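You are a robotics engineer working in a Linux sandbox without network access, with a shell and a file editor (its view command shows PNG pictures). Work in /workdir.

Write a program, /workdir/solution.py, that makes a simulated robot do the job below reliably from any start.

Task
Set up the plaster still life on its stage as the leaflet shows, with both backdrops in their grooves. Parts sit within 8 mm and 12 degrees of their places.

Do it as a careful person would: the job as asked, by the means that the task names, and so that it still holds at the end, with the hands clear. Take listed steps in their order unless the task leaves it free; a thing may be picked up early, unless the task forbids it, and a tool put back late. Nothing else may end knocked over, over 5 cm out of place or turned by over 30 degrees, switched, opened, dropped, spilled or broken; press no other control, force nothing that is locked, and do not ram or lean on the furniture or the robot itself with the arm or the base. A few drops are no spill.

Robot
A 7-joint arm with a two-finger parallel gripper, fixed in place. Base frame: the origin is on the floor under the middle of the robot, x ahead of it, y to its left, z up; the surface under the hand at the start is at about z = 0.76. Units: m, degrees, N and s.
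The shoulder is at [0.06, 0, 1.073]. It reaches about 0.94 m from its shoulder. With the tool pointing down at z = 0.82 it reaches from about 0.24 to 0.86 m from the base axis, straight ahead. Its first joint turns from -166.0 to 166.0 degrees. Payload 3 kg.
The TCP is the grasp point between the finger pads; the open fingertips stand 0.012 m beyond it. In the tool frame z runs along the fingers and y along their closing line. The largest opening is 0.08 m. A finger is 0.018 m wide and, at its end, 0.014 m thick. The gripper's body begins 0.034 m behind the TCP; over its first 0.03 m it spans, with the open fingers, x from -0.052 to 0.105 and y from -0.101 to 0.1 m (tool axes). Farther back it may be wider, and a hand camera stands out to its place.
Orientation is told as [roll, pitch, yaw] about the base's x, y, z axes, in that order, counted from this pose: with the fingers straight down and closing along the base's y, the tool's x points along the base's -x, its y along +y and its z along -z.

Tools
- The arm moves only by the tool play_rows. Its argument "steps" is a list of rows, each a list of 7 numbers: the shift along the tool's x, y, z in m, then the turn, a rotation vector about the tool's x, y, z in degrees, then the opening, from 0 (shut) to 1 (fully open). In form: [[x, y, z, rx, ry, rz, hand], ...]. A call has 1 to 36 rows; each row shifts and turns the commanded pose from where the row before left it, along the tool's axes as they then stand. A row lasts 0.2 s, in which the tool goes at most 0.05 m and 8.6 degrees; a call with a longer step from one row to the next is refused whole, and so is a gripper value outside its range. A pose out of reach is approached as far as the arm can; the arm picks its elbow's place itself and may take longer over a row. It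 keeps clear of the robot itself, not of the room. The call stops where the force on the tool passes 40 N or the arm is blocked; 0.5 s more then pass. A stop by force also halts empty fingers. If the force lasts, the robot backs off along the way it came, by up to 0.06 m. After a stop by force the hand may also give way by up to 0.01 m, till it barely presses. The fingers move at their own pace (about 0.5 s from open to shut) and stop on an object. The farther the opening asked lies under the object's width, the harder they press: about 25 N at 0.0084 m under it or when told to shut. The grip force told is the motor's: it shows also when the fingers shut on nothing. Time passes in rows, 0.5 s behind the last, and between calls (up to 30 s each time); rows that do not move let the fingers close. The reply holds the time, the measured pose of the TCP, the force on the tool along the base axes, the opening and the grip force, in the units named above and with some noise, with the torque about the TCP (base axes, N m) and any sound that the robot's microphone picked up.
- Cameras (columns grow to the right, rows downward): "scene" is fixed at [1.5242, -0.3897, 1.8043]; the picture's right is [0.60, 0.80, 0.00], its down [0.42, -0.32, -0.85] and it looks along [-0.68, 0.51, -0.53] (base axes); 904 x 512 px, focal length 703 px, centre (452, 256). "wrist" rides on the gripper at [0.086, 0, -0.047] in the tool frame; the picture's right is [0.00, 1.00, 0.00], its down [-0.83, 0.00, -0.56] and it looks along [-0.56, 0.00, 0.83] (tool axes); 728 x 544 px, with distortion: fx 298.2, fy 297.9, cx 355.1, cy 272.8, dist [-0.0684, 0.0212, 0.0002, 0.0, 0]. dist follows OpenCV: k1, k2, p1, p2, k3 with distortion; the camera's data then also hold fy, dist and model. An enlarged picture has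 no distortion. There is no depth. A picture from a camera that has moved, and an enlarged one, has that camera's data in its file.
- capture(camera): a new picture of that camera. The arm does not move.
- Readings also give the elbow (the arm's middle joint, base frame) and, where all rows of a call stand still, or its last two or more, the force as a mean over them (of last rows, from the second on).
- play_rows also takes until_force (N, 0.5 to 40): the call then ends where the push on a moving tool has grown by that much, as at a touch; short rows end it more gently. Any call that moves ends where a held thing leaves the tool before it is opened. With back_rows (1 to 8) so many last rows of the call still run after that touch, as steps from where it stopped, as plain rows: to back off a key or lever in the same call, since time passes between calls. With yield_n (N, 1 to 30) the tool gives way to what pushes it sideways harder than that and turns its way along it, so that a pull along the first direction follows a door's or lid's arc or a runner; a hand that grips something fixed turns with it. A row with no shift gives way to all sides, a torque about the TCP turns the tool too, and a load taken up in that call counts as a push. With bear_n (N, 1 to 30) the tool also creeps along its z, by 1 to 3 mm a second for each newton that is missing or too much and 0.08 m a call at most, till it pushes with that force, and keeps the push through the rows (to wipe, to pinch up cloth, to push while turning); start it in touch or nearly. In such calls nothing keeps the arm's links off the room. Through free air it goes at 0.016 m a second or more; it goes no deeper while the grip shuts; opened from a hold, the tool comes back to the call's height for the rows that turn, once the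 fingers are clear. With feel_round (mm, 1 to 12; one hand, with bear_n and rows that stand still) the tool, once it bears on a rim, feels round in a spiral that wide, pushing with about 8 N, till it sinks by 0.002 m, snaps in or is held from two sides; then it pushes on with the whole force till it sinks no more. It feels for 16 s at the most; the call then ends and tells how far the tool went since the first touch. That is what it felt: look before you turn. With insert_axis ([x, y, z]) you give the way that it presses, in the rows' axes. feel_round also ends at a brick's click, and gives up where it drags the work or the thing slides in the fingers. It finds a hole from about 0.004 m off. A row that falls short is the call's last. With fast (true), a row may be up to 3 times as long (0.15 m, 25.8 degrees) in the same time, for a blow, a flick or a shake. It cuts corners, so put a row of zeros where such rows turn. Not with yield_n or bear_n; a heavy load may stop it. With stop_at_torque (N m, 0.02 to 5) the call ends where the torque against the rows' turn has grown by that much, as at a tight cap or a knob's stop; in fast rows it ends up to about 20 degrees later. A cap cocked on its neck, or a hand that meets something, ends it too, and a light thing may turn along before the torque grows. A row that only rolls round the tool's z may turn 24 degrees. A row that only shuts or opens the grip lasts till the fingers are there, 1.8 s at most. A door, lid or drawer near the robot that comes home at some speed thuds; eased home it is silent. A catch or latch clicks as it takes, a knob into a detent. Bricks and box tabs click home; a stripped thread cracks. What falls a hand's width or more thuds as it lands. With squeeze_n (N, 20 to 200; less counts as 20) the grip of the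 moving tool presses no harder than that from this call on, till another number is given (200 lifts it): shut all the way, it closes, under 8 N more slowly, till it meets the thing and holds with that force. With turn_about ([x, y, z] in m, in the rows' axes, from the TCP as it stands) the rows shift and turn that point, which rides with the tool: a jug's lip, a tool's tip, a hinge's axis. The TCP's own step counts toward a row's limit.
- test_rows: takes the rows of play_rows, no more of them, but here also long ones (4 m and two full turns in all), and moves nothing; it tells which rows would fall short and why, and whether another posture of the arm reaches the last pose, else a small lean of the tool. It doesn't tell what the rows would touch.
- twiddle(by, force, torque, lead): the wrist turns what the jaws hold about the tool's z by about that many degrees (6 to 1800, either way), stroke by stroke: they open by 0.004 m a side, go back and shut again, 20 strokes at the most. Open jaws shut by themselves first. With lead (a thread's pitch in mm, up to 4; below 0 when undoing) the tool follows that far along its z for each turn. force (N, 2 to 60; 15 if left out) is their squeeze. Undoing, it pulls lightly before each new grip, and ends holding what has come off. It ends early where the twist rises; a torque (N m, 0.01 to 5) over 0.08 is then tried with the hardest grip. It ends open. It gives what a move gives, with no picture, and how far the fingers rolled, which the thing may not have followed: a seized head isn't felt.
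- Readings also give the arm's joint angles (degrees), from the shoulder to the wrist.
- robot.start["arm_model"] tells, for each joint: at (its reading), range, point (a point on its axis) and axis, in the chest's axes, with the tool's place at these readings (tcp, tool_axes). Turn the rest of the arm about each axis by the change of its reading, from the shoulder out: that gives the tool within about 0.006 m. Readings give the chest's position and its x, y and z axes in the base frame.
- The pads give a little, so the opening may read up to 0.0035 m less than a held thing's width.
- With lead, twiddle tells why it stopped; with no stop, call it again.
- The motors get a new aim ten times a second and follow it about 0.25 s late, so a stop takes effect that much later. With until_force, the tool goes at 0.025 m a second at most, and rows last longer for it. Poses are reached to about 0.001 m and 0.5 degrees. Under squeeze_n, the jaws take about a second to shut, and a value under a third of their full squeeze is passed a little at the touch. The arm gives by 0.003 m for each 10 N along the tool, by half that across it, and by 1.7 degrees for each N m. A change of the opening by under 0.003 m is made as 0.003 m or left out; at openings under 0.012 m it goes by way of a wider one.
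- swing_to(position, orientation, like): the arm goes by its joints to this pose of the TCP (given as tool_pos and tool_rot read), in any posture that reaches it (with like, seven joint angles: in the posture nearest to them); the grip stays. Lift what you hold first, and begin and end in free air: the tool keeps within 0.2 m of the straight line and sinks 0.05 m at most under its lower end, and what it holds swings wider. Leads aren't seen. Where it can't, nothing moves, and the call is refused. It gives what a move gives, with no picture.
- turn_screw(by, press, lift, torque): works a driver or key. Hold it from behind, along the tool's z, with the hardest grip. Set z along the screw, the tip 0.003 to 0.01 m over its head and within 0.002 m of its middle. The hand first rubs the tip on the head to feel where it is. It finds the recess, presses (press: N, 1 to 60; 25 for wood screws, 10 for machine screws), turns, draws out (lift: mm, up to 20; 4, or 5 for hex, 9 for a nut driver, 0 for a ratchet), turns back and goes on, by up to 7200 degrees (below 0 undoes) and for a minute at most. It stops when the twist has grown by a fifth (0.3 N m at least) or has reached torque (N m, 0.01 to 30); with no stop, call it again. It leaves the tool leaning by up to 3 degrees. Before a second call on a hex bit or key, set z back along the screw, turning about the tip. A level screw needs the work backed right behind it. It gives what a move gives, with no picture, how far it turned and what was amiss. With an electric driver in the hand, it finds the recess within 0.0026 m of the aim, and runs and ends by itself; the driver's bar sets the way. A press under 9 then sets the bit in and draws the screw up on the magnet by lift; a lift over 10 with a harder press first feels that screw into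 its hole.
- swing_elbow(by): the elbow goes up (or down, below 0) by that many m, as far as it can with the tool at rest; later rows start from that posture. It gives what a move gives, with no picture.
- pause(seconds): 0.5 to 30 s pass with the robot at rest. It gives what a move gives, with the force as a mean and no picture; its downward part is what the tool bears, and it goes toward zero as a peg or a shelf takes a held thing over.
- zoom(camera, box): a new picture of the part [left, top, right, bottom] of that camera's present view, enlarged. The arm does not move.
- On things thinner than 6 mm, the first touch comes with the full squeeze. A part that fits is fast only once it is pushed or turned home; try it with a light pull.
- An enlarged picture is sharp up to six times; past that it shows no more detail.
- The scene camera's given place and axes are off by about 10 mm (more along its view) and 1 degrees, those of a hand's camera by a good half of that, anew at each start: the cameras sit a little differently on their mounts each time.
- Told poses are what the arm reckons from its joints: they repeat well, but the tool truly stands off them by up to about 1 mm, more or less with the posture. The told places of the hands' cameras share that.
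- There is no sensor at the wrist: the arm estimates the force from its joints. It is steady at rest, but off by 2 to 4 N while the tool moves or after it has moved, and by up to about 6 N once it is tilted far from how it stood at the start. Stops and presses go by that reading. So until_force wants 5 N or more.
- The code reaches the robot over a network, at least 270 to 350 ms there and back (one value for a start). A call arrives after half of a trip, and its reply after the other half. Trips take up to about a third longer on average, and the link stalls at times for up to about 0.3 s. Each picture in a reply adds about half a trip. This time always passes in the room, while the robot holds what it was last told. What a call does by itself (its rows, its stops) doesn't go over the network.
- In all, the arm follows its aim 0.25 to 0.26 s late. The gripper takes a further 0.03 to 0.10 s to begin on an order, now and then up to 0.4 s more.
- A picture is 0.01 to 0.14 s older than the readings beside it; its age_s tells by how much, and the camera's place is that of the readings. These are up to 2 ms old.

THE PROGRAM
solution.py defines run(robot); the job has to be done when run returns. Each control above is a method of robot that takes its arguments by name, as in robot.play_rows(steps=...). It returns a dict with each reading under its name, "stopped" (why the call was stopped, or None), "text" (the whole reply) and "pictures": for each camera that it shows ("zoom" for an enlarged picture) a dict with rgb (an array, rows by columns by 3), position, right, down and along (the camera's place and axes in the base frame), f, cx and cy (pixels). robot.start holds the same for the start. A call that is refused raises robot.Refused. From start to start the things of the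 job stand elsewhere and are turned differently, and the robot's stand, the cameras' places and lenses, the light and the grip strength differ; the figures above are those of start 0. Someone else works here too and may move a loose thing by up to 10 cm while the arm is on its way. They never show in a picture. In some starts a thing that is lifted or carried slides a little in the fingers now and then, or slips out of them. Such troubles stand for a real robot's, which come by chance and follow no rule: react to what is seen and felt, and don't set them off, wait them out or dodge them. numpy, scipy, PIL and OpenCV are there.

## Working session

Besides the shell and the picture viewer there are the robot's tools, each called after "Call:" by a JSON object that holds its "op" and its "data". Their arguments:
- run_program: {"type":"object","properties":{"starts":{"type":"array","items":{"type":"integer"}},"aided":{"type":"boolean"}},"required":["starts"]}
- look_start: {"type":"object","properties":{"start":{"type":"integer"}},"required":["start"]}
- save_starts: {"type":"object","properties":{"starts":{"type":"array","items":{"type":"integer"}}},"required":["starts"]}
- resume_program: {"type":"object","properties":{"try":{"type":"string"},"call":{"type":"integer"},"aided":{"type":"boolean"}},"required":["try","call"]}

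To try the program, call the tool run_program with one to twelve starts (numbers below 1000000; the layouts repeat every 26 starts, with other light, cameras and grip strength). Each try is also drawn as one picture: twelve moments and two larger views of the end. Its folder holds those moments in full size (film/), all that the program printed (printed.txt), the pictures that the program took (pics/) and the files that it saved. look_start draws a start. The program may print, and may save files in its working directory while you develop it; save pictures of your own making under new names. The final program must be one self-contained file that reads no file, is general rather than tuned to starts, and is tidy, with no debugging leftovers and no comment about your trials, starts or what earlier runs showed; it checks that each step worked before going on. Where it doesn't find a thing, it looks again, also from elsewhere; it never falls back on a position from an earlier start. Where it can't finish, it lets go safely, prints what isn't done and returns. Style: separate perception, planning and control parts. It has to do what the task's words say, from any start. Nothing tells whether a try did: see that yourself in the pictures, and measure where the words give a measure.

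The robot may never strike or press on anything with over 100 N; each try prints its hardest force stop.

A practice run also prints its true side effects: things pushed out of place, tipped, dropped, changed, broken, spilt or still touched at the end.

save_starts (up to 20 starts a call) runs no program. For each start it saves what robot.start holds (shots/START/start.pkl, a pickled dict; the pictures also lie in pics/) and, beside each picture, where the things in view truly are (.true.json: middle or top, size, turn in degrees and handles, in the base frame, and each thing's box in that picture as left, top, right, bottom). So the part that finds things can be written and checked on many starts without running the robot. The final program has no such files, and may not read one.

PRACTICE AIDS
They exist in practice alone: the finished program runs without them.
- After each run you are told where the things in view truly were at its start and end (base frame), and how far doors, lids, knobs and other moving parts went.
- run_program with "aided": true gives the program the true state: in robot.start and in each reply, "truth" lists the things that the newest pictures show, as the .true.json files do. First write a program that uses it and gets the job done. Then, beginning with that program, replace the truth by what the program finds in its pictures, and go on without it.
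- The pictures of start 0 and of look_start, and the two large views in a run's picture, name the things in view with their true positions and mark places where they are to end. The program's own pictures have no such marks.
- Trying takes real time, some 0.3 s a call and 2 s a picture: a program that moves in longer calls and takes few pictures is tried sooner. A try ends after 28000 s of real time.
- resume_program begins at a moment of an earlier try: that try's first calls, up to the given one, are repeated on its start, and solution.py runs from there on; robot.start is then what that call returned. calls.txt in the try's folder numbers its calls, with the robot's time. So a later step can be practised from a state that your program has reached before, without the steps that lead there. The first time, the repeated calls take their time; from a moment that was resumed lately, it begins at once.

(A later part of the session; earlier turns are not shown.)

```bash
cd /workdir; cat src/40_kinematics.py src/45_room.py src/50_grasps.py src/57_routes.py
```

```text
# ======================================================================================
# Planning: the arm's kinematics
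# ======================================================================================

STRETCHED_ELBOW = 32.0


class Kinematics:
    """Forward and inverse kinematics of the arm, for many poses at once."""

    def __init__(self, start):
        model = start["arm_model"]
        chest = pose(np.array(start["chest axes"]).T, start["chest position"])
        self.at = np.array(model["at"])
        self.low, self.high = np.array(model["range"]).T
        self.points = apply(chest, model["point"])
        self.axes = unit(np.array(model["axis"]) @ chest[:3, :3].T)
        tool_axes = Rotation.from_matrix(np.array(model["tool_axes"]).T).as_matrix()
        self.tool = chest @ pose(tool_axes, model["tcp"])
        self.shoulder = self.points[1]
        self.cross = np.array([np.cross(np.eye(3), a) for a in self.axes])

    def outward(self, points):
        """The level direction from the shoulder to each point."""
        return unit((points - self.shoulder) * [1, 1, 0])

    def forward(self, q):
        """Tool poses, joint points and joint axes for joint angles (n, 7)."""
        angle = np.radians(np.atleast_2d(q) - self.at)
        sin, cos = np.sin(angle)[..., None, None], np.cos(angle)[..., None, None]
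        turns = np.eye(3) + sin * self.cross + (1 - cos) * (self.cross @ self.cross)
        moves = pose(turns, self.points - (turns @ self.points[..., None])[..., 0])
        for i in range(1, 7):
            moves[:, i] = moves[:, i - 1] @ moves[:, i]
        points, axes = ((moves[..., :3, :3] @ vectors[..., None])[..., 0] for vectors in (self.points, self.axes))
        return moves[:, -1] @ self.tool, points + moves[..., :3, 3], axes

    def _first_guess(self, T):
        out = T[:, :3, 3] - 0.2 * T[:, :3, 2] - self.shoulder
        q = np.tile([0.0, 20.0, 0.0, 100.0, 0.0, 60.0, 0.0], (len(T), 1))
        q[:, 0] = np.degrees(np.arctan2(out[:, 1], out[:, 0]))
        rest = np.swapaxes(self.forward(q)[0][:, :3, :3], 1, 2) @ T[:, :3, :3]
        q[:, 6] = np.degrees(np.arctan2(rest[:, 1, 0] - rest[:, 0, 1], rest[:, 0, 0] + rest[:, 1, 1]))
        return q

    def solve(self, T, guess=None):
        """Elbow-up joint angles for the poses, and the degrees to spare at the tightest joint.

        The spare is negative where a pose is out of reach."""
        T = T.reshape(-1, 4, 4)
        q = self._first_guess(T) if guess is None else np.array(np.broadcast_to(guess, (len(T), 7)))
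        low, high = self.low.copy(), self.high
        low[3] = STRETCHED_ELBOW
        for step in range(16):
            now, points, axes = self.forward(q)
            spin = rotation_vector(T[:, :3, :3] @ np.swapaxes(now[:, :3, :3], 1, 2))
            error = np.hstack([T[:, :3, 3] - now[:, :3, 3], 0.3 * spin])[..., None]
            Jt = np.concatenate([np.cross(axes, now[:, None, :3, 3] - points), 0.3 * axes], 2)
            J = np.swapaxes(Jt, 1, 2)
            wish = np.zeros((len(T), 7, 1))
            if step < 11:
                wish[:, 2, 0] = -0.5 * np.radians(q[:, 2])
            dq = wish + Jt @ np.linalg.solve(J @ Jt + 2e-4 * np.eye(6), error - J @ wish)
            dq = np.degrees(dq[..., 0])
            q += dq * np.minimum(1, 25 / np.maximum(np.abs(dq).max(1, keepdims=True), 1e-9))
            q[:, :6] = np.clip(q[:, :6], low[:6], high[:6])
        middle = (low[6] + high[6]) / 2
        if guess is None:
            q[:, 6] = middle + wrapped(q[:, 6] - middle)
        spare = np.minimum(q - low, high - q).min(1)
        miss = np.linalg.norm(error[..., 0], axis=1)
        return q, np.where(miss < 0.001, spare, -1000 * miss)


# ======================================================================================
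# Planning: room to move
# ======================================================================================

FAR = 0.04


class Shape:
    """A body for clearance checks: boxes that fill it, and points along its edges."""

    def __init__(self, blocks=Blocks(), points=()):
        self.blocks, self.points = blocks, np.reshape(points, (-1, 3))

    def __add__(self, other):
        return Shape(self.blocks + other.blocks, np.vstack([self.points, other.points]))

    def moved(self, T):
        return Shape(self.blocks.moved(T), apply(T, self.points))

    def near(self, centre, radius):
        """What there is of this body within a sphere."""
        local = np.abs(apply(inverse(self.blocks.poses), centre)) - self.blocks.halves
        return Shape(self.blocks[np.linalg.norm(np.maximum(local, 0), axis=1) < radius],
                     self.points[np.linalg.norm(self.points - centre, axis=1) < radius])

    def clearance(self, T, world):
        """The gap to the world with this body at each of the poses; FAR at the most."""
        low, high = self.points.min(0) - FAR, self.points.max(0) + FAR
        gaps = [np.zeros(0)]
        for first in range(0, len(T), 50):
            poses = T[first:first + 50]
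            points = apply(poses, self.points)
            centre = points.mean((0, 1))
            near = world.near(centre, np.sqrt(((points - centre) ** 2 @ np.ones(3)).max()) + FAR)
            local = apply(inverse(poses), near.points)
            inside = (local > low) & (local < high)
            inside = inside[..., 0] & inside[..., 1] & inside[..., 2]
            gap = np.full(inside.shape, FAR)
            gap[inside] = self.blocks.distance(local[inside])
            gaps.append(np.minimum(gap.min(1, initial=FAR), near.blocks.distance(points).min(1)))
        return np.concatenate(gaps)


def edge_points(vertices):
    points = np.vstack([vertices, Outline(None, 0.008).add_solid(vertices).rows[:, :3]])
    return points[np.unique(np.round(points / 0.005), axis=0, return_index=True)[1]]


def boxy_shape(blocks):
    return Shape(blocks, np.vstack([edge_points(corners) for corners in blocks.corners().reshape(-1, 8, 3)]))


@lru_cache(64)
def hand_shape(opening):
    blocks = hand_blocks(opening)
    return Shape(blocks, blocks.corners())


PART_CORES = {"cube": span((-24, 24), (-24, 24), (-24, 24)), "tube": span((-16, 16), (-16, 16), (-34, 34)),
              "cone": span((-9, 9), (-9, 9), (-40, 0)), "ball": span((-14, 14), (-14, 14), (-14, 14)),
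              "prism": span((-15, 15), (-18, 18), (-26, 26))}
SHAPES = {"stage": boxy_shape(STAGE), "board": boxy_shape(BOARD), "leaflet": boxy_shape(LEAFLET),
          **{name: boxy_shape(Blocks(np.eye(4), backdrop.half)) for name, backdrop in BACKDROPS.items()},
          **{name: Shape(PART_CORES[name], edge_points(VERTICES[name])) for name in PARTS}}
SCREENS = {**{name: SHAPES[name].blocks for name in ("leaflet", "cube", *BACKDROPS)},
           "tube": span((-20, 20), (-20, 20), (-34, 34)), "ball": span((-19, 19), (-19, 19), (-19, 19)),
           "cone": span((-17, 17), (-17, 17), (-40, -10)) + span((-9, 9), (-9, 9), (-10, 28)),
           "prism": span((-21, 21), (-21, 21), (-26, 26))}
TABLE_TOP = Shape(span((-3000, 3000), (-3000, 3000), (0, TABLE * 1000)))
UNSEEN = TABLE_TOP.moved(pose(None, 0.27 * UP))
ARM_RADIUS = 0.062


def arm_clearance(kinematics, q, world):
    """The gap between the world and the wrist and forearm, for joint angles (n, 7)."""
    T, joints, _ = kinematics.forward(q)
    elbow, wrist = joints[:, 3], joints[:, 5]
    centres = [apply(T, [0, 0, -0.2]), apply(T, [0, 0, -0.24])]
    centres = np.stack(centres + [wrist + share * (elbow - wrist) for share in (0, 0.15, 0.3, 0.5)], 1)
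    return world.blocks.distance(centres).min(1) - ARM_RADIUS


Held = namedtuple("Held", "name pose grasp")
TABLE_STEPS = np.arange(-1.1, 1.1, 0.02)
TABLE_CELLS = grid(TABLE_STEPS, TABLE_STEPS, [TABLE])


class Scene:
    """Where the things were last seen, which of those places are in doubt, and where the table has shown bare."""

    def __init__(self):
        self.poses, self.doubted, self.held = {}, set(), None
        self.bare = np.zeros(len(TABLE_CELLS), bool)

    def knows(self, name):
        return name in self.poses and name not in self.doubted

    def put(self, name, T):
        self.poses[name] = T
        self.doubted.discard(name)

    def goal(self, name):
        return self.poses["stage"] @ PLACES[name]

    def slots(self, name):
        """A backdrop's pose in its groove in the stage, and in the cast board."""
        return self.goal(name), self.poses["board"] @ BACKDROPS[name].on_board

    def slot_of(self, name):
        """The groove that a backdrop stands at, or None."""
        for slot in self.slots(name):
            distance, angle = misplacement(name, self.poses[name], slot)
            if distance < 0.02 and angle < 7:
                return slot
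        return None

    def staged(self, name):
        """The pose, squared up, of a part that stands upright on the stage or on the part meant for it; or None."""
        alike = self.poses[name] @ SYMMETRIES[name]
        T = alike[np.argmax(alike[:, 2, 2])]
        for z in (self.goal(name)[2, 3], STAGE_TOP + HALF_HEIGHT[name]):
            if self.is_over("stage", T) and angle_between(T[:3, 2], UP) < 12 and abs(T[2, 3] - z) < 0.01:
                return flat_pose(T[0, 3], T[1, 3], z, yaw_of(T))
        return None

    def world(self, without=()):
        """All that is in the way. Till the leaflet is found, something as tall may stand anywhere."""
        ground = TABLE_TOP if "leaflet" in self.poses else UNSEEN
        return sum((SHAPES[name].moved(T) for name, T in self.poses.items() if name not in without), ground)

    def solids(self, without=()):
        """The boxes of the table and of the things that are known to be where they were."""
        return self.world((*without, *self.doubted)).blocks

    def screens(self, without=()):
        """The boxes that may hide other things."""
        return sum((SCREENS[name].moved(self.poses[name]) for name in SCREENS
                    if self.knows(name) and name not in without), Blocks())

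    def is_over(self, base, T):
        return np.all(np.abs(apply(inverse(self.poses[base]), T[:3, 3])[:2]) < BASES[base].halves[0, :2])

    def riders(self, base):
        """The things that stand on the stage, or on the cast board."""
        return [name for name in PLACES if name in self.poses and self.is_over(base, self.poses[name])]

    def move_base(self, base, T):
        shift = T @ inverse(self.poses[base])
        self.poses.update({name: shift @ self.poses[name] for name in self.riders(base)})
        self.put(base, T)

    def table_margin(self, points):
        """How far inside the table's edges the points lie."""
        patches = ndimage.binary_opening(self.bare.reshape(len(TABLE_STEPS), -1), np.ones((3, 3)))
        edges = ConvexHull(TABLE_CELLS[patches.ravel(), :2]).equations
        return -(points[..., :2] @ edges[:, :2].T + edges[:, 2]).max(-1)

    def clutter(self):
        """Whatever else may stand on the table: posts where it has never shown bare."""
        cells = TABLE_CELLS[~self.bare]
        cells = cells[self.table_margin(cells) > 0.02]
        cells = cells[self.world().blocks[1:].distance(cells + 0.015 * UP) > 0.035]
        return Shape(points=[cells + height * UP for height in (0.01, 0.035, 0.06, 0.085)])


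# ======================================================================================
# Planning: grasps
# ======================================================================================

DOWN = np.diag([-1.0, 1.0, -1.0])

# A grasp is the tool's pose in the thing's frame. Its pads touch where the thing is `width` thick;
# `span` is the most room that the thing takes up between the fingers.
Grasp = namedtuple("Grasp", "tool width span cost")


def pinch(point, tilt, back=0.0, spin=0.0):
    """The tool closing along y on a point, from above but tilted about y, and drawn back a little."""
    return pose(turn(UP, spin) @ turn(EY, tilt) @ DOWN, point) @ pose(None, (0, 0, -back))


def cone_width(height):
    return 0.022 - 0.55 * height


def make_grasps():
    tilts = range(-70, 71, 10)
    grasps = {
        "cube": [Grasp(pinch((0, 0, 0), tilt, back), 0.048, 0.048, 40 * back)
                 for tilt in range(-40, 41, 10) for back in (0.002, 0.008, 0.014)],
        "tube": [Grasp(pinch((0, 0, z), tilt), 0.042, 0.042, cost)
                 for tilt in tilts for z, cost in ((0.008, 0.0), (0.018, 0.3), (0.027, 1.2))],
        "prism": [Grasp(pinch((0, 0, z), tilt, spin=spin), width, width, cost + extra)
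                  for tilt in tilts for z, cost in ((0.003, 0.0), (0.011, 0.3), (0.019, 1.2))
                  for spin, width, extra in ((0, 0.0416, 0.0), (90, 0.048, 1.5))],
        "cone": [Grasp(pinch((0, 0, z), tilt, back), cone_width(z - 0.011), cone_width(z - 0.016), cost + 60 * back)
                 for tilt in range(-100, 101, 10) for z, cost in ((-0.016, 0.3), (-0.004, 0.0), (0.012, 0.6))
                 for back in ((0.0, 0.007) if abs(tilt) > 40 else (0.0,))],
        "ball": [Grasp(pinch((0, 0, 0), 0, back), 0.044, 0.044, cost) for back, cost in ((0.002, 0.0), (0.006, 1.5))],
    }
    for name, backdrop in BACKDROPS.items():
        half_x, half_y, half_z = backdrop.half
        grasps[name] = [Grasp(pinch((x, 0, half_z - depth), tilt), 2 * half_y, 0.014, 35 * abs(x) + cost)
                        for x in np.linspace(-1, 1, 9) * (half_x - 0.016) for tilt in range(-50, 51, 10)
                        for depth, cost in ((0.027, 0.0), (0.018, 0.5), (0.011, 1.5))]
    return {name: sorted(each, key=lambda g: g.cost + 4 * g.tool[2, 2]) for name, each in grasps.items()}


def make_symmetries():
    """The turns that leave each thing looking the same."""
    def spins(step):
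        return turn(UP, np.arange(0, 360, step))

    def with_flips(rotations):
        return np.concatenate([rotations, rotations @ turn(EX, 180)])

    leans = [turn(EX, a) @ turn(EY, b) for a in (-20, 0, 20) for b in range(-45, 46, 15)]
    rotations = {"cube": Rotation.create_group("O").as_matrix(), "tube": with_flips(spins(10)), "cone": spins(10),
                 "ball": np.concatenate([spins(10) @ lean for lean in leans]), "prism": with_flips(spins(60)),
                 **{name: with_flips(spins(180)) for name in BACKDROPS}}
    return {name: pose(R) for name, R in rotations.items()}


GRASPS = make_grasps()
SYMMETRIES = make_symmetries()

# Let go leaning by no more than this (degrees), a part settles on its foot.
SAFE_LEAN = {"tube": 18.0, "cone": 33.0, "prism": 20.0}
LYING = {"tube": turn(EY, 90), "cone": turn(EY, 105.4), "prism": turn(EY, 90) @ turn(UP, 30)}


# ======================================================================================
# Planning: viewpoints and routes
# ======================================================================================

CRUISE_FLOOR = TABLE + 0.1
VIEWING_FLOOR = TABLE + 0.15
CRUISE_GAP = 0.018
SAG = 0.025

Sights = namedtuple("Sights", "directions costs")
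Load = namedtuple("Load", "body held")


class Navigator:
    """Finds places to look from, and free ways for the hand with what it holds."""

    def __init__(self, kinematics, scene):
        self.kinematics, self.scene = kinematics, scene

    def load(self, opening):
        hand, held = hand_shape(opening), self.scene.held
        thing = SHAPES[held.name].moved(held.pose) if held else None
        return Load(hand + thing if held else hand, thing)

    def sights_about(self, target, out, side):
        """A line of sight that leans outward and sideways from straight down; or, if need be, more outward."""
        outward, more = self.kinematics.outward(target), np.array([0.0, 0.3, 0.7])
        wanted = unit(out * outward + side * np.cross(UP, outward) - UP)
        return Sights(unit(wanted + more[:, None] * outward), 600 * more)

    def open_sights(self, points, distance, screens, earlier, normal=None):
        """Lines of sight that show the points, best unlike the earlier ones and not along a face with this normal."""
        target = points.mean(0)
        directions = unit(np.vstack([ring(0.25, -1, 6), ring(0.5, -1, 12), ring(0.85, -1, 12)]))
        costs = np.array([1500 * screens.crossed(target - distance * d, points).mean() for d in directions])
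        costs += 100 * ramp(directions[:, 2], -0.85, -0.75) + 100 * ramp(directions @ self.kinematics.outward(target), 0.1, -0.5)
        for age, direction in enumerate(earlier[::-1]):
            costs += 900 / (1 + age) * ramp(angle_between(directions, direction), 48, 10) ** 2
        if normal is not None:
            costs += 900 * ramp(np.abs(directions @ normal), 0.55, 0.1)
        return Sights(directions, costs)

    def viewpoint(self, camera, target, sights, distance, q_now, load, roll=None):
        """A stance whose camera looks at the target along one of the sights, or None."""
        k, farther, pitch, spin = grid(np.argsort(sights.costs)[:14], [0, 0.06, 0.14], [0, -14], np.arange(0, 360, 15)).T
        sight = sights.directions[k.astype(int)]
        axes = turn(sight, spin) @ axes_from_z(sight, [0.6, 0.8, 0]) @ turn(EX, pitch)
        T = pose(axes, target - (distance + farther)[:, None] * sight) @ inverse(camera.mount)
        cost = sights.costs[k.astype(int)] + 1500 * farther - pitch
        fine = (tilt_of(T) < STEEPEST_TILT) & (apply(T, load.body.blocks.corners())[..., 2].min(1) > VIEWING_FLOOR)
        if not fine.any():
            return None
        T, cost = T[fine], cost[fine]
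        q, spare = self.kinematics.solve(T)
        cost += np.abs(q - q_now) @ [1, 1, 1, 1, 1, 1, 0.5] + (0 if roll is None else 3 * np.abs(q[:, 6] - roll))
        order, world = np.argsort(cost), self.scene.world()
        order = order[spare[order] > 12]
        for k in np.array_split(order, len(order) // 60 + 1):
            k = k[(load.body.clearance(T[k], world) > 0.025) & (arm_clearance(self.kinematics, q[k], world) > 0.02)]
            if len(k):
                return Stance(cost[k[0]], T[k[0]], q[k[0]], None)
        return None

    def route(self, start, q_start, goal, q_goal, load):
        """The legs (up, across, down) of a free way between two poses, or None.

        It leaves room for a held thing to sag in the fingers."""
        world = self.scene.world()

        def gaps(path):
            gap = load.body.clearance(path, world)
            return np.minimum(gap, load.held.clearance(shifted(path, -SAG * UP), world)) if load.held else gap

        share = np.linspace(0, 1, 40)[:, None]
        joints = q_start + share * (q_goal - q_start)
        rotations = self.kinematics.forward(joints)[0][:, :3, :3]
        choices = grid(np.arange(0, 0.26, 0.02), [0, 0.04, 0.1, -0.04], [0, 0.3, 0.7], [0, 1, 2])
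        choices = choices[np.argsort(np.abs(choices) @ [1, 0.7, 0.08, 0.01])]
        if pose_gap(start, goal)[1] < 20 and np.linalg.norm(goal[:2, 3] - start[:2, 3]) < 0.03:
            rotations = Slerp([0, 1], Rotation.from_matrix([start[:3, :3], goal[:3, :3]]))(share[:, 0]).as_matrix()
            choices = np.vstack([[-1, 0, 0, 0], choices])
        direct = pose(rotations, (1 - share) * start[:3, 3] + share * goal[:3, 3])
        direct[0], direct[-1] = start, goal
        outward = self.kinematics.outward(direct[:, :3, 3])
        lowest = apply(direct, load.body.points)[..., 2].min(1, keepdims=True)
        profiles = (1.0, ramp(share, 1.0, 0.6), ramp(share, 0.0, 0.4))
        end_gaps = gaps(direct[[0, -1]]) - 0.003
        end_spare = min(0.0, self.kinematics.solve(direct[[0, -1]], joints[[0, -1]])[1].min() - 3)
        for extra, bow, pull, profile in choices:
            lift = np.maximum(CRUISE_FLOOR + extra - lowest, 0) * profiles[int(profile)]
            across = shifted(direct, lift * UP - outward * (bow * np.sin(np.pi * share) + pull * lift))
            legs = [between(start, across[0], 0.01, 5), across, between(across[-1], goal, 0.01, 5)]
            path = np.concatenate(legs)
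            from_ends = np.linalg.norm((path[:, None, :3, 3] - direct[[0, -1], :3, 3]) * [1, 1, 0], axis=2)
            least = np.minimum((end_gaps + 0.25 * from_ends).min(1), CRUISE_GAP)
            if any(np.any(gaps(path[::stride]) < least[::stride]) for stride in (9, 1)):
                continue
            guess = np.concatenate([[q_start] * len(legs[0]), joints, [q_goal] * len(legs[2])])
            q, spare = self.kinematics.solve(path, guess)
            if spare.min() >= end_spare and arm_clearance(self.kinematics, q, world).min() > 0:
                return legs
        return None
```

```bash
cd /workdir; cat src/55_planner.py
```

```text
# ======================================================================================
# Planning: stances, transfers and pushes
# ======================================================================================

FINGER_ROOM = 0.007
RELEASE_ROOM = 0.004
LEAST_GAP = 0.0025
LEAST_SPARE = 6.0
STEEPEST_TILT = 68.0
HOVER = 0.06
EASY_COST, FAIR_COST, ANY_COST = 5.0, 9.0, 1000.0
CUBE_RUN_UPS = np.array([0.066, 0.08, 0.094])

Places = namedtuple("Places", "poses costs")
Stance = namedtuple("Stance", "cost tool joints place")
Transfer = namedtuple("Transfer", "cost grasp pick target")
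Push = namedtuple("Push", "cost tool joints opening end")


def only(T):
    return Places(T[None], np.zeros(1))


def way_out(T):
    """Upward, but between the open fingers."""
    y = T[..., :3, 1]
    return unit(UP - y[..., 2:] * y)


def tilt_of(T):
    return angle_between(T[..., :3, 2], -UP)


def travel(q, q_now):
    """The cost of the joints' way from where they are, if that is given."""
    return 0.0 if q_now is None else np.abs(q - q_now).sum(1) / 150


def misplacement(name, T, goal):
    """How far (m) and how much turned (degrees) a thing is from a goal, or from one that looks the same."""
    goals = goal @ SYMMETRIES[name]
    distance, angle = pose_gap(T, goals)
    if name in ("tube", "cone"):
        angle = angle_between(T[:3, 2], goals[:, :3, 2])
    return distance[0], 0.0 if name == "ball" else angle.min()


def fingertips_at(rotations, opening, point, inward, floor, top=np.inf):
    """Tool poses whose fingertips, no lower than the floor, touch at a point an upright face that ends at the top."""
    tips = apply(pose(rotations), boxy_shape(hand_blocks(opening)[[0, FINGER_BLOCKS // 2]]).points)
    rise = floor - tips[..., 2].min(1, keepdims=True)
    depth = np.where(tips[..., 2] + rise < top, tips @ inward, -1.0)
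    leading = (depth > depth.max(1, keepdims=True) - 0.001)[..., None]
    position = point - (tips * leading).sum(1) / leading.sum(1)
    return pose(rotations, np.hstack([position[:, :2], rise]))


class Planner:
    """Chooses what the arm can reach without touching anything that it shouldn't."""

    def __init__(self, kinematics, scene):
        self.kinematics, self.scene = kinematics, scene

    def supposing(self, without=()):
        """A planner for a copy of the scene, which may be changed to try things out."""
        scene = deepcopy(self.scene)
        scene.poses = {name: T for name, T in scene.poses.items() if name not in without}
        return Planner(self.kinematics, scene)

    def surroundings(self, *without):
        return self.scene.world(without), self.scene.clutter()

    # ---------------------------------------------------------------- stances

    def rate(self, T, opening, surroundings, name, at):
        """The cost (infinite if impossible) of lowering the hand to each pose, at a thing; and the joint angles."""
        world, clutter = surroundings
        cost, q = np.full(len(T), np.inf), np.zeros((len(T), 7))
        hand = hand_shape(opening)
        k = np.flatnonzero(tilt_of(T) < STEEPEST_TILT)
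        k = k[hand.clearance(T[k], world) > LEAST_GAP]
        to_thing = inverse(np.broadcast_to(at, T.shape)[k])
        way = [shifted(T[k], height * way_out(T[k])) for height in np.linspace(0, HOVER, 4)]
        own = np.min([hand.clearance(to_thing @ poses, SHAPES[name]) for poses in way], 0)
        gap = np.min([hand.clearance(poses, world) for poses in way], 0)
        k, own, gap = (values[(own > 0.0015) & (gap > LEAST_GAP)] for values in (k, own, gap))
        if not len(k):
            return cost, q
        q[k], spare = self.kinematics.solve(T[k])
        spare = np.minimum(spare, self.kinematics.solve(shifted(T[k], HOVER * UP), q[k])[1])
        gap = np.minimum(gap, arm_clearance(self.kinematics, q[k], world))
        cost[k] = (8 * ramp(gap, 0.014, 0.0) ** 2 + 6 * ramp(spare, 35, 0) ** 2 + (tilt_of(T[k]) / 40) ** 2
                   + 3 * ramp(own, RELEASE_ROOM, 0.0) + 8 * ramp(hand.clearance(T[k], clutter), 0.012, -0.005))
        cost[k[(gap < LEAST_GAP) | (spare < LEAST_SPARE)]] = np.inf
        return cost, q

    def stance(self, name, places, grasp, room, surroundings, bound=ANY_COST, q_now=None):
        """The best pose of the tool that has this grasp on a thing at one of the places; None if none is under the bound."""
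        tools = (places.poses[:, None] @ SYMMETRIES[name] @ grasp.tool).reshape(-1, 4, 4)
        at, extra = (np.repeat(values, len(SYMMETRIES[name]), 0) for values in places)
        least = np.where(tilt_of(tools) < STEEPEST_TILT, extra + (tilt_of(tools) / 40) ** 2, np.inf)
        best, best_rank, order = None, np.inf, np.argsort(least)
        for first in range(0, len(order), 150):
            k = order[first:first + 150]
            k = k[least[k] < min(bound, best_rank)]
            if not len(k):
                break
            cost, q = self.rate(tools[k], grasp.span + 2 * room, surroundings, name, at[k])
            cost += extra[k]
            rank = np.where(cost < bound, cost + travel(q, q_now), np.inf)
            i = np.argmin(rank)
            if rank[i] < best_rank:
                best, best_rank = Stance(cost[i], tools[k[i]], q[i], at[k[i]]), rank[i]
        return best

    def can_hold(self, name, places, room, bound):
        """Whether there is a grasp on a thing at one of the places that costs less than the bound."""
        around = self.surroundings(name)
        return any(self.stance(name, places, grasp, room, around, bound) for grasp in GRASPS[name])

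    # ---------------------------------------------------------------- places

    def room_at(self, name, T):
        """The gap to the other things with this one just above each of the poses."""
        others = self.scene.world((name, *BASES))
        return SHAPES[name].clearance(shifted(T, 0.02 * UP), others)

    def targets(self, name):
        """Where to set a thing down on the stage. The cube stops short: it is pushed from there."""
        goal = self.scene.goal(name)
        if name in RESTS_ON and RESTS_ON[name] in self.scene.poses:
            off = (self.scene.poses[RESTS_ON[name]] - self.scene.goal(RESTS_ON[name]))[:3, 3] * [1, 1, 0]
            goal = shifted(goal, off if name == "ball" else 0.6 * off)
        places = only(goal)
        if name == "cube":
            starts = goal @ pose(None, -CUBE_RUN_UPS[:, None] * EY)
            places = Places(starts, 30 * (CUBE_RUN_UPS - CUBE_RUN_UPS[0]) + [self.cube_push(T, goal).cost for T in starts])
        taken = np.minimum(self.room_at(name, places.poses), self.room_at(name, goal[None])) < 0.002
        return Places(places.poses, np.where(taken, np.inf, places.costs))

    def free_spots(self, name):
        """A few roomy points on the cast board, or failing that on the table near it, and their costs."""
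        board = self.scene.poses["board"]
        local = grid(np.linspace(-0.12, 0.12, 9), np.linspace(-0.055, 0.045, 5), [0])
        on_board = apply(board, local[np.linalg.norm(local - BOARD_POCKET, axis=1) > 0.045])
        cells = TABLE_CELLS[self.scene.bare & (np.linalg.norm(TABLE_CELLS - board[:3, 3], axis=1) < 0.3)]
        cells = cells[(self.scene.table_margin(cells) > 0.06) & (self.scene.solids([name])[1:].distance(cells) > 0.05)]
        spots = np.vstack([on_board, cells])
        room = self.scene.screens([name]).distance(spots + 0.03 * UP)
        costs = (3 * ramp(room, 0.12, 0.04) + 3.0 * (spots[:, 2] < BOARD_TOP - 0.005)
                 + 3 * ramp(STAGE.moved(self.scene.poses["stage"]).distance(spots), 0.14, 0.05))
        chosen = []
        for k in np.argsort(costs + np.linalg.norm(spots - board[:3, 3], axis=1)):
            if room[k] > 0.045 and len(chosen) < 4 and all(np.linalg.norm(spots[k] - spots[j]) > 0.07 for j in chosen):
                chosen.append(k)
        return spots[chosen], costs[chosen]

    def laid_out(self, name, attitudes, attitude_costs):
        """The places of a part in each of the attitudes at each of the free spots."""
        spots, costs = self.free_spots(name)
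        heights = -(VERTICES[name] @ attitudes[:, 2].T).min(0)
        poses = pose(attitudes[None], spots[:, None] + heights[:, None] * UP)
        return Places(poses.reshape(-1, 4, 4), np.add.outer(costs, attitude_costs).ravel())

    def rests(self, name):
        """Where a thing can stand for the time being."""
        board = self.scene.poses["board"]
        if name in BACKDROPS:
            slot = self.scene.slots(name)[1][None]
            return Places(slot, np.where(self.room_at(name, slot) > 0.002, 0.0, np.inf))
        attitudes = board[:3, :3] @ turn(UP, {"cube": [0, 30, 60], "prism": [0, 30]}.get(name, [0]))
        costs = np.zeros(len(attitudes))
        for share in (0.4, 0.7, 1.0) if name in SAFE_LEAN else ():
            attitudes = np.concatenate([attitudes, leaning(share * SAFE_LEAN[name], 12)])
            costs = np.append(costs, [0.5 + 3 * share ** 2] * 12)
        places = self.laid_out(name, attitudes, costs)
        pocket = pose(None, apply(board, BOARD_POCKET + 0.019 * UP))[None]
        if name == "ball" and self.room_at(name, pocket)[0] > 0.015:
            return Places(np.concatenate([pocket, places.poses]), np.append(0.0, places.costs + 4))
        return places

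    def lying_rests(self, name):
        """Where a part can lie, best across the arm's reach, to be stood up from there."""
        headings = np.arange(0, 360, 45)
        outward = self.kinematics.outward(self.scene.poses["board"][:3, 3])
        return self.laid_out(name, turn(UP, headings) @ LYING[name], 3 * np.abs(turn(UP, headings)[:, :, 0] @ outward))

    # ---------------------------------------------------------------- transfers

    def transfer(self, name, targets, q_now=None):
        """The best way to take a thing to one of the targets, or None."""
        source, around = self.scene.poses[name], self.surroundings(name)
        if self.room_at(name, source[None])[0] < -0.005 or not np.isfinite(targets.costs).any():
            return None
        best, bound = None, ANY_COST
        for grasp in GRASPS[name]:
            left = bound - grasp.cost
            pick = self.stance(name, only(source), grasp, FINGER_ROOM, around, left - targets.costs.min(), q_now)
            place = pick and self.stance(name, targets, grasp, RELEASE_ROOM, around, left - pick.cost)
            if place:
                bound = grasp.cost + pick.cost + place.cost
                best = Transfer(bound, grasp, pick, place.place)
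        return best

    def is_lying(self, name):
        return name in LYING and misplacement(name, self.scene.poses[name], np.eye(4))[1] > 40

    def way_aside(self, name, q_now=None):
        """The best transfer of a thing to a rest, upright if it can be; or None."""
        return (self.transfer(name, self.rests(name), q_now)
                or (self.transfer(name, self.lying_rests(name), q_now) if self.is_lying(name) else None))

    def way_to_stage(self, name, q_now=None):
        """The best transfer of a thing to the stage, or to a rest where it can be gripped anew for that; or None."""
        targets = self.targets(name)
        direct = self.transfer(name, targets, q_now)
        if name in BACKDROPS or (direct and (direct.cost < FAIR_COST or not self.is_lying(name))):
            return direct
        if not direct and not self.can_hold(name, targets, RELEASE_ROOM, ANY_COST):
            return None
        return (self.transfer(name, self.rests(name), q_now) or direct) if direct else self.way_aside(name, q_now)

    def hindrance(self, name, way):
        """A thing that has to be put aside so that the way, a method of the planner, finds a transfer; or None."""
        poses = self.scene.poses
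        ends = np.array([poses[name][:3, 3], self.scene.goal(name)[:3, 3]])
        gaps = {other: SHAPES[other].blocks.moved(poses[other]).distance(ends).min()
                for other in PLACES if other != name and other in poses}
        near = [other for other in gaps if gaps[other] < 0.16]
        near.sort(key=lambda other: (self.scene.is_over("stage", poses[other]), other in BACKDROPS, gaps[other]))
        for count, other in enumerate(near, 1):
            if way(self.supposing(without=near[:count]), name):
                return other
        return None

    def stranded_by(self, name, names):
        """One of the named parts that the hand can take now, but hardly once this thing is in its place; or None."""
        then = self.supposing()
        then.scene.poses[name] = self.scene.goal(name)
        for other in names:
            if other in PARTS and other != name and self.scene.knows(other):
                source = only(self.scene.poses[other])
                if (pose_gap(source.poses[0], then.scene.poses[name])[0] < 0.22
                        and not then.can_hold(other, source, FINGER_ROOM, FAIR_COST)
                        and self.can_hold(other, source, FINGER_ROOM, FAIR_COST)):
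                    return other
        return None

    # ---------------------------------------------------------------- pushes

    def push(self, name, T, touches, way, opening, standoff, q_now=None):
        """The best of the touching poses from which to push a thing at T along the way."""
        around = self.surroundings(name)
        starts, ends = shifted(touches, -standoff * unit(way)), shifted(touches, way)
        cost, q = self.rate(starts, opening, around, name, T)
        cost += self.rate(ends, opening, around, name, shifted(T, way + standoff * unit(way)))[0]
        k = np.argmin(cost + travel(q, q_now))
        return Push(cost[k] / 2, starts[k], q[k], opening, ends[k])

    def cube_push(self, T, goal, q_now=None):
        """Pushing the cube to the goal by its front, with the flat back of an open finger."""
        normal = goal[:3, 1]
        way = (goal[:3, 3] - T[:3, 3]) * [1, 1, 0]
        tilts = goal[:3, :3] @ turn(EY, np.arange(-40, 41, 10))
        rotations = np.concatenate([tilts @ DOWN, tilts @ DOWN @ turn(UP, 180)])
        touches = fingertips_at(rotations, FULL_OPENING, T[:3, 3] - 0.024 * normal, normal, STAGE_TOP + 0.034)
        return self.push("cube", T, touches, way, FULL_OPENING, 0.007, q_now)

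    def can_set(self, names, bound):
        """Whether the arm can set these things on the stage, one after the other, each for less than the bound."""
        trial = self.supposing()
        for name in names:
            if not trial.can_hold(name, trial.targets(name), RELEASE_ROOM, bound):
                return False
            trial.scene.poses[name] = trial.scene.goal(name)
        return True

    def stage_wish(self, names, allowance):
        """The shift toward the robot that the stage needs for these things to be set on it; None if it needs none.

        Within the allowance it is shifted for ease, beyond it only as far as it must be."""
        stage = self.scene.poses["stage"]
        inward = -self.kinematics.outward(stage[:3, 3])
        trial = self.supposing(without=["board", *names])
        trial.scene.bare[:] = True
        for nearer in np.append(0, np.arange(0.022, 0.15, 0.011)):
            trial.scene.move_base("stage", shifted(stage, nearer * inward))
            if trial.can_set(names, EASY_COST if nearer + 0.011 <= allowance else ANY_COST):
                return nearer * inward if nearer else None
        return None

    def stage_push(self, wish):
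        """A push on the stage's side, through its middle, that shifts it as near to the wish as can be."""
        stage = self.scene.poses["stage"]
        inward = -self.kinematics.outward(stage[:3, 3])
        world, clutter = self.surroundings("stage", *self.scene.riders("stage"))
        others = Shape(world.blocks[1:], np.vstack([world.points, clutter.points]))
        least_gap = min(0.004, SHAPES["stage"].clearance(stage[None], others)[0] - 0.001)
        leans = turn(np.cross(UP, inward), np.arange(0, 61, 15))
        rotations = np.concatenate([lean @ turn(UP, np.arange(0, 360, 20)) @ DOWN for lean in leans])
        best = Push(np.inf, None, None, 0.0, None)
        for side, slant in grid(np.arange(4) * 90, [-22, -11, 0, 11, 22]):
            normal, direction = (stage[:3, :3] @ turn(UP, side + angle) @ EX for angle in (0, slant))
            if direction @ inward < 0.3:
                continue
            lengths = np.linspace(1, 0.3, 5) * min(0.05, np.linalg.norm(wish), 0.9 * (wish @ inward) / (direction @ inward))
            ends = shifted(stage, lengths[:, None] * direction)
            fine = ((SHAPES["stage"].clearance(ends, others) > least_gap)
                    & (self.scene.table_margin(ends[:, :3, 3]) > 0.07))
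            if fine.any():
                way = lengths[fine][0] * direction
                point = stage[:3, 3] - direction * STAGE.halves[0, int(side) // 90 % 2] / (direction @ normal)
                touches = fingertips_at(rotations, 0.0, point + 0.003 * direction, normal, TABLE + 0.006, STAGE_TOP - 0.002)
                push = self.push("stage", stage, touches, way, 0.0, 0.014)
                cost = push.cost + 200 * (np.linalg.norm(wish - way) - way @ inward)
                best = push._replace(cost=cost) if cost < best.cost else best
        return best
```

```bash
cd /workdir; cat src/60_arm.py src/70_lookout.py
```

```text
# ======================================================================================
# Control: the arm
# ======================================================================================

ROWS_PER_CALL = 36
BRISK, STEADY, SLOW, CREEP = 0.036, 0.02, 0.008, 0.0012
DEGREES_PER_METRE = 220.0
GUARD_FORCE, TOUCH_FORCE = 11.0, 6.0


class Setback(Exception):
    """A step did not go as planned."""


class NoView(Setback):
    """The camera can't be brought to see a place."""


class Impasse(Exception):
    """The job can't be finished."""


def tool_pose(reply):
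    return pose(Rotation.from_euler("xyz", reply["tool_rot"], degrees=True).as_matrix() @ DOWN, reply["tool_pos"])


def paced(start, path, step):
    """Poses along the path, one for each row, that speed up to the step and slow down again."""
    path = np.concatenate([start[None], np.reshape(path, (-1, 4, 4))])
    distance, angle = pose_gap(path[:-1], path[1:])
    along = np.concatenate([[0], np.cumsum(np.maximum(distance, angle / DEGREES_PER_METRE) + 1e-9)])
    n = int(np.ceil(along[-1] / step)) + 2 * (along[-1] > SLOW)
    speeds = np.minimum(np.minimum(np.arange(1, n + 1), np.arange(n, 0, -1)), 2)
    marks = np.minimum(np.cumsum(speeds) / speeds.sum() * along[-1], along[-1])
    return pose(Slerp(along, Rotation.from_matrix(path[:, :3, :3]))(marks).as_matrix(),
                np.stack([np.interp(marks, along, p) for p in path[:, :3, 3].T], 1))


class Arm:
    """Moves the tool through poses in the base frame, and keeps the latest readings."""

    def __init__(self, robot):
        self.robot = robot
        self.hand = 1.0
        self._note(robot.start)

    def _note(self, reply):
        self.reply = reply
        self.tool, self.joints = tool_pose(reply), np.array(reply["joint angles"], float)
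        self.opening, self.force = reply["finger_gap"], np.array(reply["ft_force"], float)

    def play(self, poses, **options):
        """One row for each pose; gives the reason if the arm was stopped on the way."""
        steps = inverse(np.concatenate([self.tool[None], poses[:-1]])) @ poses
        turns = Rotation.from_matrix(steps[:, :3, :3]).as_rotvec(degrees=True)
        rows = np.column_stack([steps[:, :3, 3], turns, np.full(len(steps), self.hand)]).tolist()
        for first in range(0, len(rows), ROWS_PER_CALL):
            try:
                self._note(self.robot.play_rows(steps=rows[first:first + ROWS_PER_CALL], **options))
            except self.robot.Refused as refusal:
                return str(refusal)
            if self.reply["stopped"]:
                return self.reply["stopped"]
        return None

    def follow(self, legs, step, **options):
        """Goes along the legs of a way, with one step or one for each leg; gives the reason if it was stopped."""
        poses = [self.tool[None]]
        for leg, leg_step in zip(legs, np.resize(step, len(legs))):
            poses.append(paced(poses[-1][-1], leg, leg_step))
        return self.play(np.concatenate(poses[1:]), **options)

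    def move(self, legs, step, **options):
        """Goes along a way that should be free."""
        stopped = self.follow(legs, step, **options)
        if stopped:
            raise Setback(f"the arm was stopped: {stopped}")

    def settle(self, T, distance=0.0006, angle=0.15):
        """Goes the last bit to a pose, till the readings agree with it."""
        for _ in range(2):
            if np.all(np.array(pose_gap(self.tool, T)) < [distance, angle]):
                return
            self.play(np.concatenate([paced(self.tool, T, SLOW), [T, T]]))

    def set_opening(self, opening):
        hand = float(np.clip(opening / FULL_OPENING, 0, 1))
        if hand != self.hand:
            self.hand = hand
            self.play(np.array([self.tool] * 3))

    def lower(self, level, beyond):
        """Goes straight down, slowly near the level, till something is touched or it is that far below the level.

        Tells whether something was touched."""
        for _ in range(2):
            here = self.tool[2, 3]
            legs = [shifted(self.tool, (min(z, here) - here) * UP) for z in (level + 0.008, level - beyond)]
            touched = self.follow(legs, [2 * CREEP, CREEP], until_force=TOUCH_FORCE)
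            if not touched or self.tool[2, 3] < level + 0.004:
                break
        return bool(touched)

    def feel_for_hole(self, radius_mm):
        """Bears straight down and feels round till the held thing sinks in."""
        self.play(np.array([self.tool] * 5), bear_n=8, feel_round=radius_mm, insert_axis=(-self.tool[2, :3]).tolist())


class Eyes:
    """Takes pictures with the hand camera."""

    def __init__(self, robot, arm):
        self.robot, self.arm = robot, arm
        self.camera = Camera(robot.start["pictures"]["wrist"], arm.tool)

    def wide(self):
        picture = self.robot.capture(camera="wrist")["pictures"]["wrist"]
        return View(picture, self.camera, self.arm.tool, self.arm.opening)

    def close(self, points, border=0.01):
        """An enlarged picture that takes in the points, as far as they are in view."""
        camera = self.camera
        local = apply(inverse(self.arm.tool @ camera.mount @ camera.error), points)
        depth = np.maximum(local[:, 2:], 0.01)
        pixels, margin = camera.centre + camera.f * local[:, :2] / depth, camera.f * border / depth
        low = np.clip((pixels - margin).min(0), 0, camera.size)
        high = np.clip((pixels + margin).max(0), 0, camera.size)
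        size = camera.size * np.clip(((high - low) / camera.size).max(), 1 / 5, 0.99)
        corner = np.clip((low + high - size) / 2, 0, camera.size - size)
        box = [int(value) for value in (*corner, *(corner + size))]
        picture = self.robot.zoom(camera="wrist", box=box)["pictures"]["zoom"]
        return View(picture, camera, self.arm.tool, self.arm.opening)


class Mover:
    """Takes the hand, and what it holds, along free routes."""

    def __init__(self, arm, navigator):
        self.arm, self.navigator, self.scene = arm, navigator, navigator.scene

    def _try_to_go(self, goal, q_near, stop_above=False):
        q_goal = self.navigator.kinematics.solve(goal, q_near)[0][0]
        legs = self.navigator.route(self.arm.tool, self.arm.joints, goal, q_goal, self.navigator.load(self.arm.opening))
        if legs is not None:
            self.arm.move(legs[:2] if stop_above else legs, [STEADY, STEADY if self.scene.held else BRISK, STEADY])
        return legs is not None

    def go(self, stance, height, stop_above=False):
        """Goes to a height above a stance, or only to where the way down to it begins."""
        if not self._try_to_go(shifted(stance.tool, height * way_out(stance.tool)), stance.joints, stop_above):
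            raise Setback("there is no free route")

    def face(self, camera, target, sights, distance, roll=None):
        """Brings the camera to look at the target; tells whether that could be done."""
        load = self.navigator.load(self.arm.opening)
        stance = self.navigator.viewpoint(camera, target, sights, distance, self.arm.joints, load, roll)
        return stance is not None and self._try_to_go(stance.tool, stance.joints)

    def slide(self, T, step=SLOW):
        """Goes straight to a pose near the things, and gives up if it meets anything."""
        self.arm.move([between(self.arm.tool, T, 0.01, 5)], step, until_force=GUARD_FORCE)

    def rise(self, height):
        self.arm.follow([shifted(self.arm.tool, height * way_out(self.arm.tool))], SLOW)


# ======================================================================================
# Looking about: keeps the scene up to date
# ======================================================================================

# The support that a fit must have for the thing to count as seen.
SUPPORT = {"stage": 0.34, "board": 0.33, "leaflet": 0.22, **dict.fromkeys(BACKDROPS, 0.35), **dict.fromkeys(PARTS, 0.43)}
STAGED_SUPPORT = {"cube": 0.3, "cone": 0.31, "tube": 0.4, "ball": 0.42, "prism": 0.42}

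# How the camera leans (outward, sideways), how far off it is and how the wrist is turned.
CALIBRATION_VIEWS = ((0.9, 0.0, 0.45, 0), (0.55, 0.45, 0.36, 70), (0.5, -0.45, 0.36, -80),
                     (0.1, 0.0, 0.3, -170), (0.3, 0.4, 0.3, -120))


class Lookout:
    """Moves the camera about, and puts what it finds into the scene."""

    def __init__(self, eyes, mover):
        self.eyes, self.mover, self.camera = eyes, mover, eyes.camera
        self.navigator, self.scene = mover.navigator, mover.scene

    def points_of(self, name):
        points = SHAPES[name].points
        return apply(self.scene.poses[name], points[::len(points) // 40])

    def screens(self, *without):
        screens, held = self.scene.screens(without), self.scene.held
        return screens + SCREENS[held.name].moved(self.mover.arm.tool @ held.pose) if held else screens

    # ---------------------------------------------------------------- taking pictures

    def views_of(self, points, count, distance, border, earlier, without=(), normal=None):
        """Enlarged pictures of the points, from sides unlike the earlier lines of sight; those are added to."""
        views, target = [], points.mean(0)
        for _ in range(count):
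            sights = self.navigator.open_sights(points, distance, self.scene.screens(without), earlier, normal)
            if self.mover.face(self.camera, target, sights, distance):
                views.append(self.eyes.close(points, border))
                earlier.append(unit(target - views[-1].eye))
        if not views:
            raise NoView("there is no place to look from")
        return views

    def views_round(self, centre, radius, count, earlier):
        """Pictures of the table round a point."""
        points = np.append(centre[:2], BOARD_TOP) + np.vstack([ring(radius, 0.02, 12), ring(radius / 2, 0.02, 8)])
        views = self.views_of(points, count, 0.22 + 0.8 * radius, 0.0, earlier)
        self.note_table(views)
        return views

    def overviews(self, azimuths):
        """Wide pictures from high up, toward each of these sides in turn."""
        for azimuth in azimuths:
            target = 0.62 * turn(UP, azimuth) @ EX + TABLE * UP
            if self.mover.face(self.camera, target, self.navigator.sights_about(target, 0.25, 0), 0.66, roll=0):
                yield self.eyes.wide()

    def note_table(self, views):
        for view in views:
            near = np.linalg.norm(TABLE_CELLS - view.eye, axis=1) < 1.0
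            self.scene.bare[near] |= shows_cloth(view, TABLE_CELLS[near])
        self.scene.bare |= self.scene.solids()[1:].distance(TABLE_CELLS) < 0.002

    # ---------------------------------------------------------------- the first look

    def survey(self):
        """Finds the stage, the leaflet, the cast board and the things on it, and calibrates the camera."""
        views = []
        for view in self.overviews((75, 30, 52, 0, -45, 120, -95, 160)):
            views.append(view)
            if len(views) > 1 and self.find_layout(views):
                break
        else:
            raise Impasse("the stage, the cast board and the leaflet were not all found")
        self.calibrate()
        poses = self.scene.poses
        poses["leaflet"] = fit_poses(OUTLINES["leaflet"], poses["leaflet"], views, COARSE, ON_LEVEL)[0]
        self.scene.move_base("board", find_base("board", BACKDROPS, views)[0])
        self.note_table(views)
        self.look_round(poses["board"][:3, 3], 0.3, 4)

    def find_layout(self, views):
        """Whether the views, of a camera not yet calibrated, show the stage, the leaflet and the cast board."""
        gauge_colours(self.camera, views[0])
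        stage, _ = find_base("stage", (), views)
        support = max(best_fit(OUTLINES["stage"], stage @ jolts(0.01), [view], COARSE[1:], FREE[[0, 1, 2, 5]])[1]
                      for view in views)
        trace("overview stage", support)
        if support < SUPPORT["stage"]:
            return False
        gauge_colours_on_stage(self.camera, stage, views)
        (leaflet, leaflet_support), (board, board_support) = find_leaflet(views), find_base("board", BACKDROPS, views)
        trace("overview", leaflet_support, board_support)
        if leaflet_support < SUPPORT["leaflet"] or board_support < SUPPORT["board"] / 3:
            return False
        self.scene.poses.update(stage=stage, leaflet=leaflet, board=board)
        self.scene.poses.update({name: self.scene.slots(name)[1] for name in BACKDROPS})
        return True

    def calibrate(self):
        for _ in range(3):
            stage, views = self.scene.poses["stage"], []
            for out, side, distance, roll in CALIBRATION_VIEWS:
                sights = self.navigator.sights_about(stage[:3, 3], out, side)
                if self.mover.face(self.camera, stage[:3, 3], sights, distance, roll):
                    views.append(self.eyes.close(self.points_of("stage"), 0.02))
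            stage, support = calibrate(self.camera, stage, views)
            trace("calibration", support, len(views), self.camera.error[:3, 3] * 1000)
            if support > 0.55:
                self.scene.put("stage", stage)
                gauge_colours_on_stage(self.camera, stage, views)
                self.note_table(views)
                return
            self.camera.error = np.eye(4)
            self.scene.put("stage", find_base("stage", (), list(self.overviews((70, 45, 20))), near=stage)[0])
        raise Impasse("the camera could not be calibrated")

    # ---------------------------------------------------------------- following the things

    def plate_screens(self, name):
        """What may hide a backdrop's edges: its foot may be down in a groove."""
        return sum((BASES[base].moved(self.scene.poses[base]) for base in BASES), self.screens(name))

    def fit(self, name, views):
        """The pose of a thing that should be near where it was, and its support as a share of what it needs."""
        T, screens, needed = self.scene.poses[name], self.screens(name), SUPPORT[name]
        if name in BASES:
            T, support = follow_base(name, T, views, screens)
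        elif name in BACKDROPS and self.scene.slot_of(name) is not None:
            T, support = fit_in_slot(name, self.scene.slot_of(name), views, self.plate_screens(name))
        elif name in BACKDROPS:
            T, support = fit_loose_backdrop(name, T @ jolts(0.006), self.scene.poses["stage"], views, self.plate_screens(name))
        elif self.scene.staged(name) is not None:
            T, support = follow_staged_part(name, self.scene.staged(name), views, screens)
            needed = STAGED_SUPPORT[name]
        else:
            freedom = FREE if len(views) > 1 else ON_LEVEL
            T, support = follow_part(name, T, views, screens, self.scene.solids([name]), freedom)
        return T, support / needed

    def follow(self, name, views, least=1.0):
        """Measures a thing anew; tells whether it is there, and else puts its place in doubt."""
        T, share = self.fit(name, views)
        old = self.scene.poses[name]
        trace("follow", name, len(views), share, (T - old)[:3, 3] * 1000, misplacement(name, T, old)[1] if name in PLACES else pose_gap(T, old)[1])
        if share < least:
            self.scene.doubted.add(name)
        elif name in BASES:
            self.scene.move_base(name, T)
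        else:
            self.scene.put(name, T)
        return self.scene.knows(name)

    def shows(self, name, views, least):
        return name in self.scene.poses and shown(name, self.scene.poses[name], views, self.screens(name)) > least

    def review(self, views, names, bases=tuple(BASES)):
        """Measures the stage, the cast board and the named things, if the views show them; gives those borne out."""
        for base in bases:
            if self.shows(base, views, 0.9) and not self.follow(base, views):
                self.search_base(base)
        return [name for name in names
                if self.shows(name, views, 1.5 if name in BACKDROPS else 1.2) and self.follow(name, views)]

    def confirm(self, name):
        """Checks a thing from where the hand is, and if in doubt from elsewhere; tells whether it is where it was.

        If so, the hand ends where it began."""
        before, arm = self.scene.poses[name], self.mover.arm
        views, here = [self.eyes.close(self.points_of(name), 0.02)], Stance(0.0, arm.tool, arm.joints, None)
        least_shown, least_share = (0.3, 1.0) if name in BASES else (0.6, 0.75)
        if not self.shows(name, views, least_shown) or self.follow(name, views, least_share):
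            return True
        (self.search_base if name in BASES else self.examine)(name)
        if pose_gap(before, self.scene.poses[name])[0] > 0.004:
            return False
        self.mover.go(here, 0.0)
        return True

    def examine(self, name):
        """Measures a backdrop or a part from close by, and looks for it if it isn't where it was."""
        earlier = []
        for _ in range(4):
            if name not in self.scene.poses or (name in BACKDROPS and name in self.scene.doubted):
                self.hunt(name)
            T = self.scene.poses[name]
            distance, normal = (0.36, T[:3, 1]) if name in BACKDROPS else (0.27, None)
            views = self.views_of(self.points_of(name), 2, distance, 0.07, earlier, [name], normal)
            neighbours = [other for other in PARTS
                          if other != name and self.scene.knows(other) and self.scene.staged(other) is None]
            if name in self.review(views, [name] + neighbours):
                return
            if name in PARTS:
                self.search_parts(views, T[:3, 3], 0.12, 3)
            if not self.scene.knows(name):
                self.hunt(name)
        raise Setback(f"the {name} could not be made out")

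    # ---------------------------------------------------------------- searching

    def search_base(self, base):
        """Looks for the stage or the cast board round where it was, then all over."""
        old = self.scene.poses[base]
        riders = self.scene.riders(base)
        for attempt in range(3):
            views = self.views_round(old[:3, 3], 0.26, 2 + attempt, []) if attempt < 2 else list(self.overviews((75, 40, 5)))
            standing = [name for name in riders if name in BACKDROPS]
            T, support = find_base(base, standing, views, self.screens(*riders), near=old)
            trace("search", base, support, (T - old)[:2, 3] * 1000)
            if support > 0.7 * SUPPORT[base]:
                self.scene.move_base(base, T)
                self.follow(base, views, 0.0)
                return
        raise Impasse(f"the {base} was not found")

    def search_parts(self, views, centre, radius, extra_spots):
        """Finds in the views the parts whose places are not known."""
        held = self.scene.held.name if self.scene.held else None
        missing = {name for name in PARTS if not self.scene.knows(name) and name != held}
        if not missing:
            return
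        spots = plaster_spots(views, centre, radius, self.screens(), self.scene.solids())
        for spot in spots[self.scene.table_margin(spots) > -0.02][:len(missing) + extra_spots]:
            if missing and self.scene.screens(["leaflet"]).distance(spot) > 0.005:
                name, T, support = identify_part(spot, views, self.screens(), self.scene.solids())
                trace("spot", name, support, T[:3, 3])
                if support > SUPPORT[name] + (0 if name in missing else 0.12) and name != held:
                    self.scene.put(name, T)
                    missing.discard(name)

    def search_backdrop(self, name, views, centre, radius):
        """Looks for a backdrop in both of its grooves, and wherever it may have fallen."""
        screens = self.plate_screens(name)
        fits = [fit_in_slot(name, slot, views, screens) for slot in self.scene.slots(name)
                if shown(name, slot, views, screens) > 1.0]
        guesses = loose_backdrop_guesses(name, views, centre, radius, screens)
        if len(guesses):
            fits.append(fit_loose_backdrop(name, guesses, self.scene.poses["stage"], views, screens))
        T, support = max(fits, key=lambda fit: fit[1], default=(None, 0.0))
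        trace("loose", name, [round(f[1], 2) for f in fits], T is not None and (T[:3, 3], angle_between(T[:3, 1], UP)))
        if support > SUPPORT[name]:
            self.scene.put(name, T)

    def look_round(self, centre, radius, count, earlier=None):
        """Checks all that is round a point, and finds what is missing there."""
        views = self.views_round(centre, radius, count, [] if earlier is None else earlier)
        self.review(views, BACKDROPS)
        for name in self.scene.doubted & set(BACKDROPS):
            self.search_backdrop(name, views, centre, radius)
        self.review(views, PARTS, bases=())
        self.search_parts(views, centre, 1.2 * radius, 8)

    def hunt(self, name):
        """Looks for a thing round where it was, then round the board, the stage and the leaflet."""
        board, stage, leaflet = (self.scene.poses[thing][:3, 3] for thing in ("board", "stage", "leaflet"))
        areas = [(self.scene.poses[name][:3, 3], 0.17 if name in PARTS else 0.24)] if name in self.scene.poses else []
        areas += [(stage, 0.23), (board, 0.26), ((board + stage) / 2, 0.18), (leaflet, 0.24),
                  (1.5 * board - 0.5 * stage, 0.18), (1.7 * stage - 0.7 * board, 0.26)]
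        earlier = [[] for _ in areas]
        for k in list(range(len(areas))) * 2:
            with suppress(NoView):
                self.look_round(*areas[k], 3, earlier[k])
            if self.scene.knows(name):
                return
        raise Impasse(f"the {name} was not found")

    def inspect(self):
        """Looks over the whole stage, and closely at whatever that doesn't bear out."""
        points = np.vstack([self.points_of(name) for name in PARTS])
        views = self.views_of(points, 3, 0.36, 0.09, [], PARTS)
        borne_out = self.review(views, PLACES)
        for name in PLACES:
            if name not in borne_out:
                self.examine(name)
```

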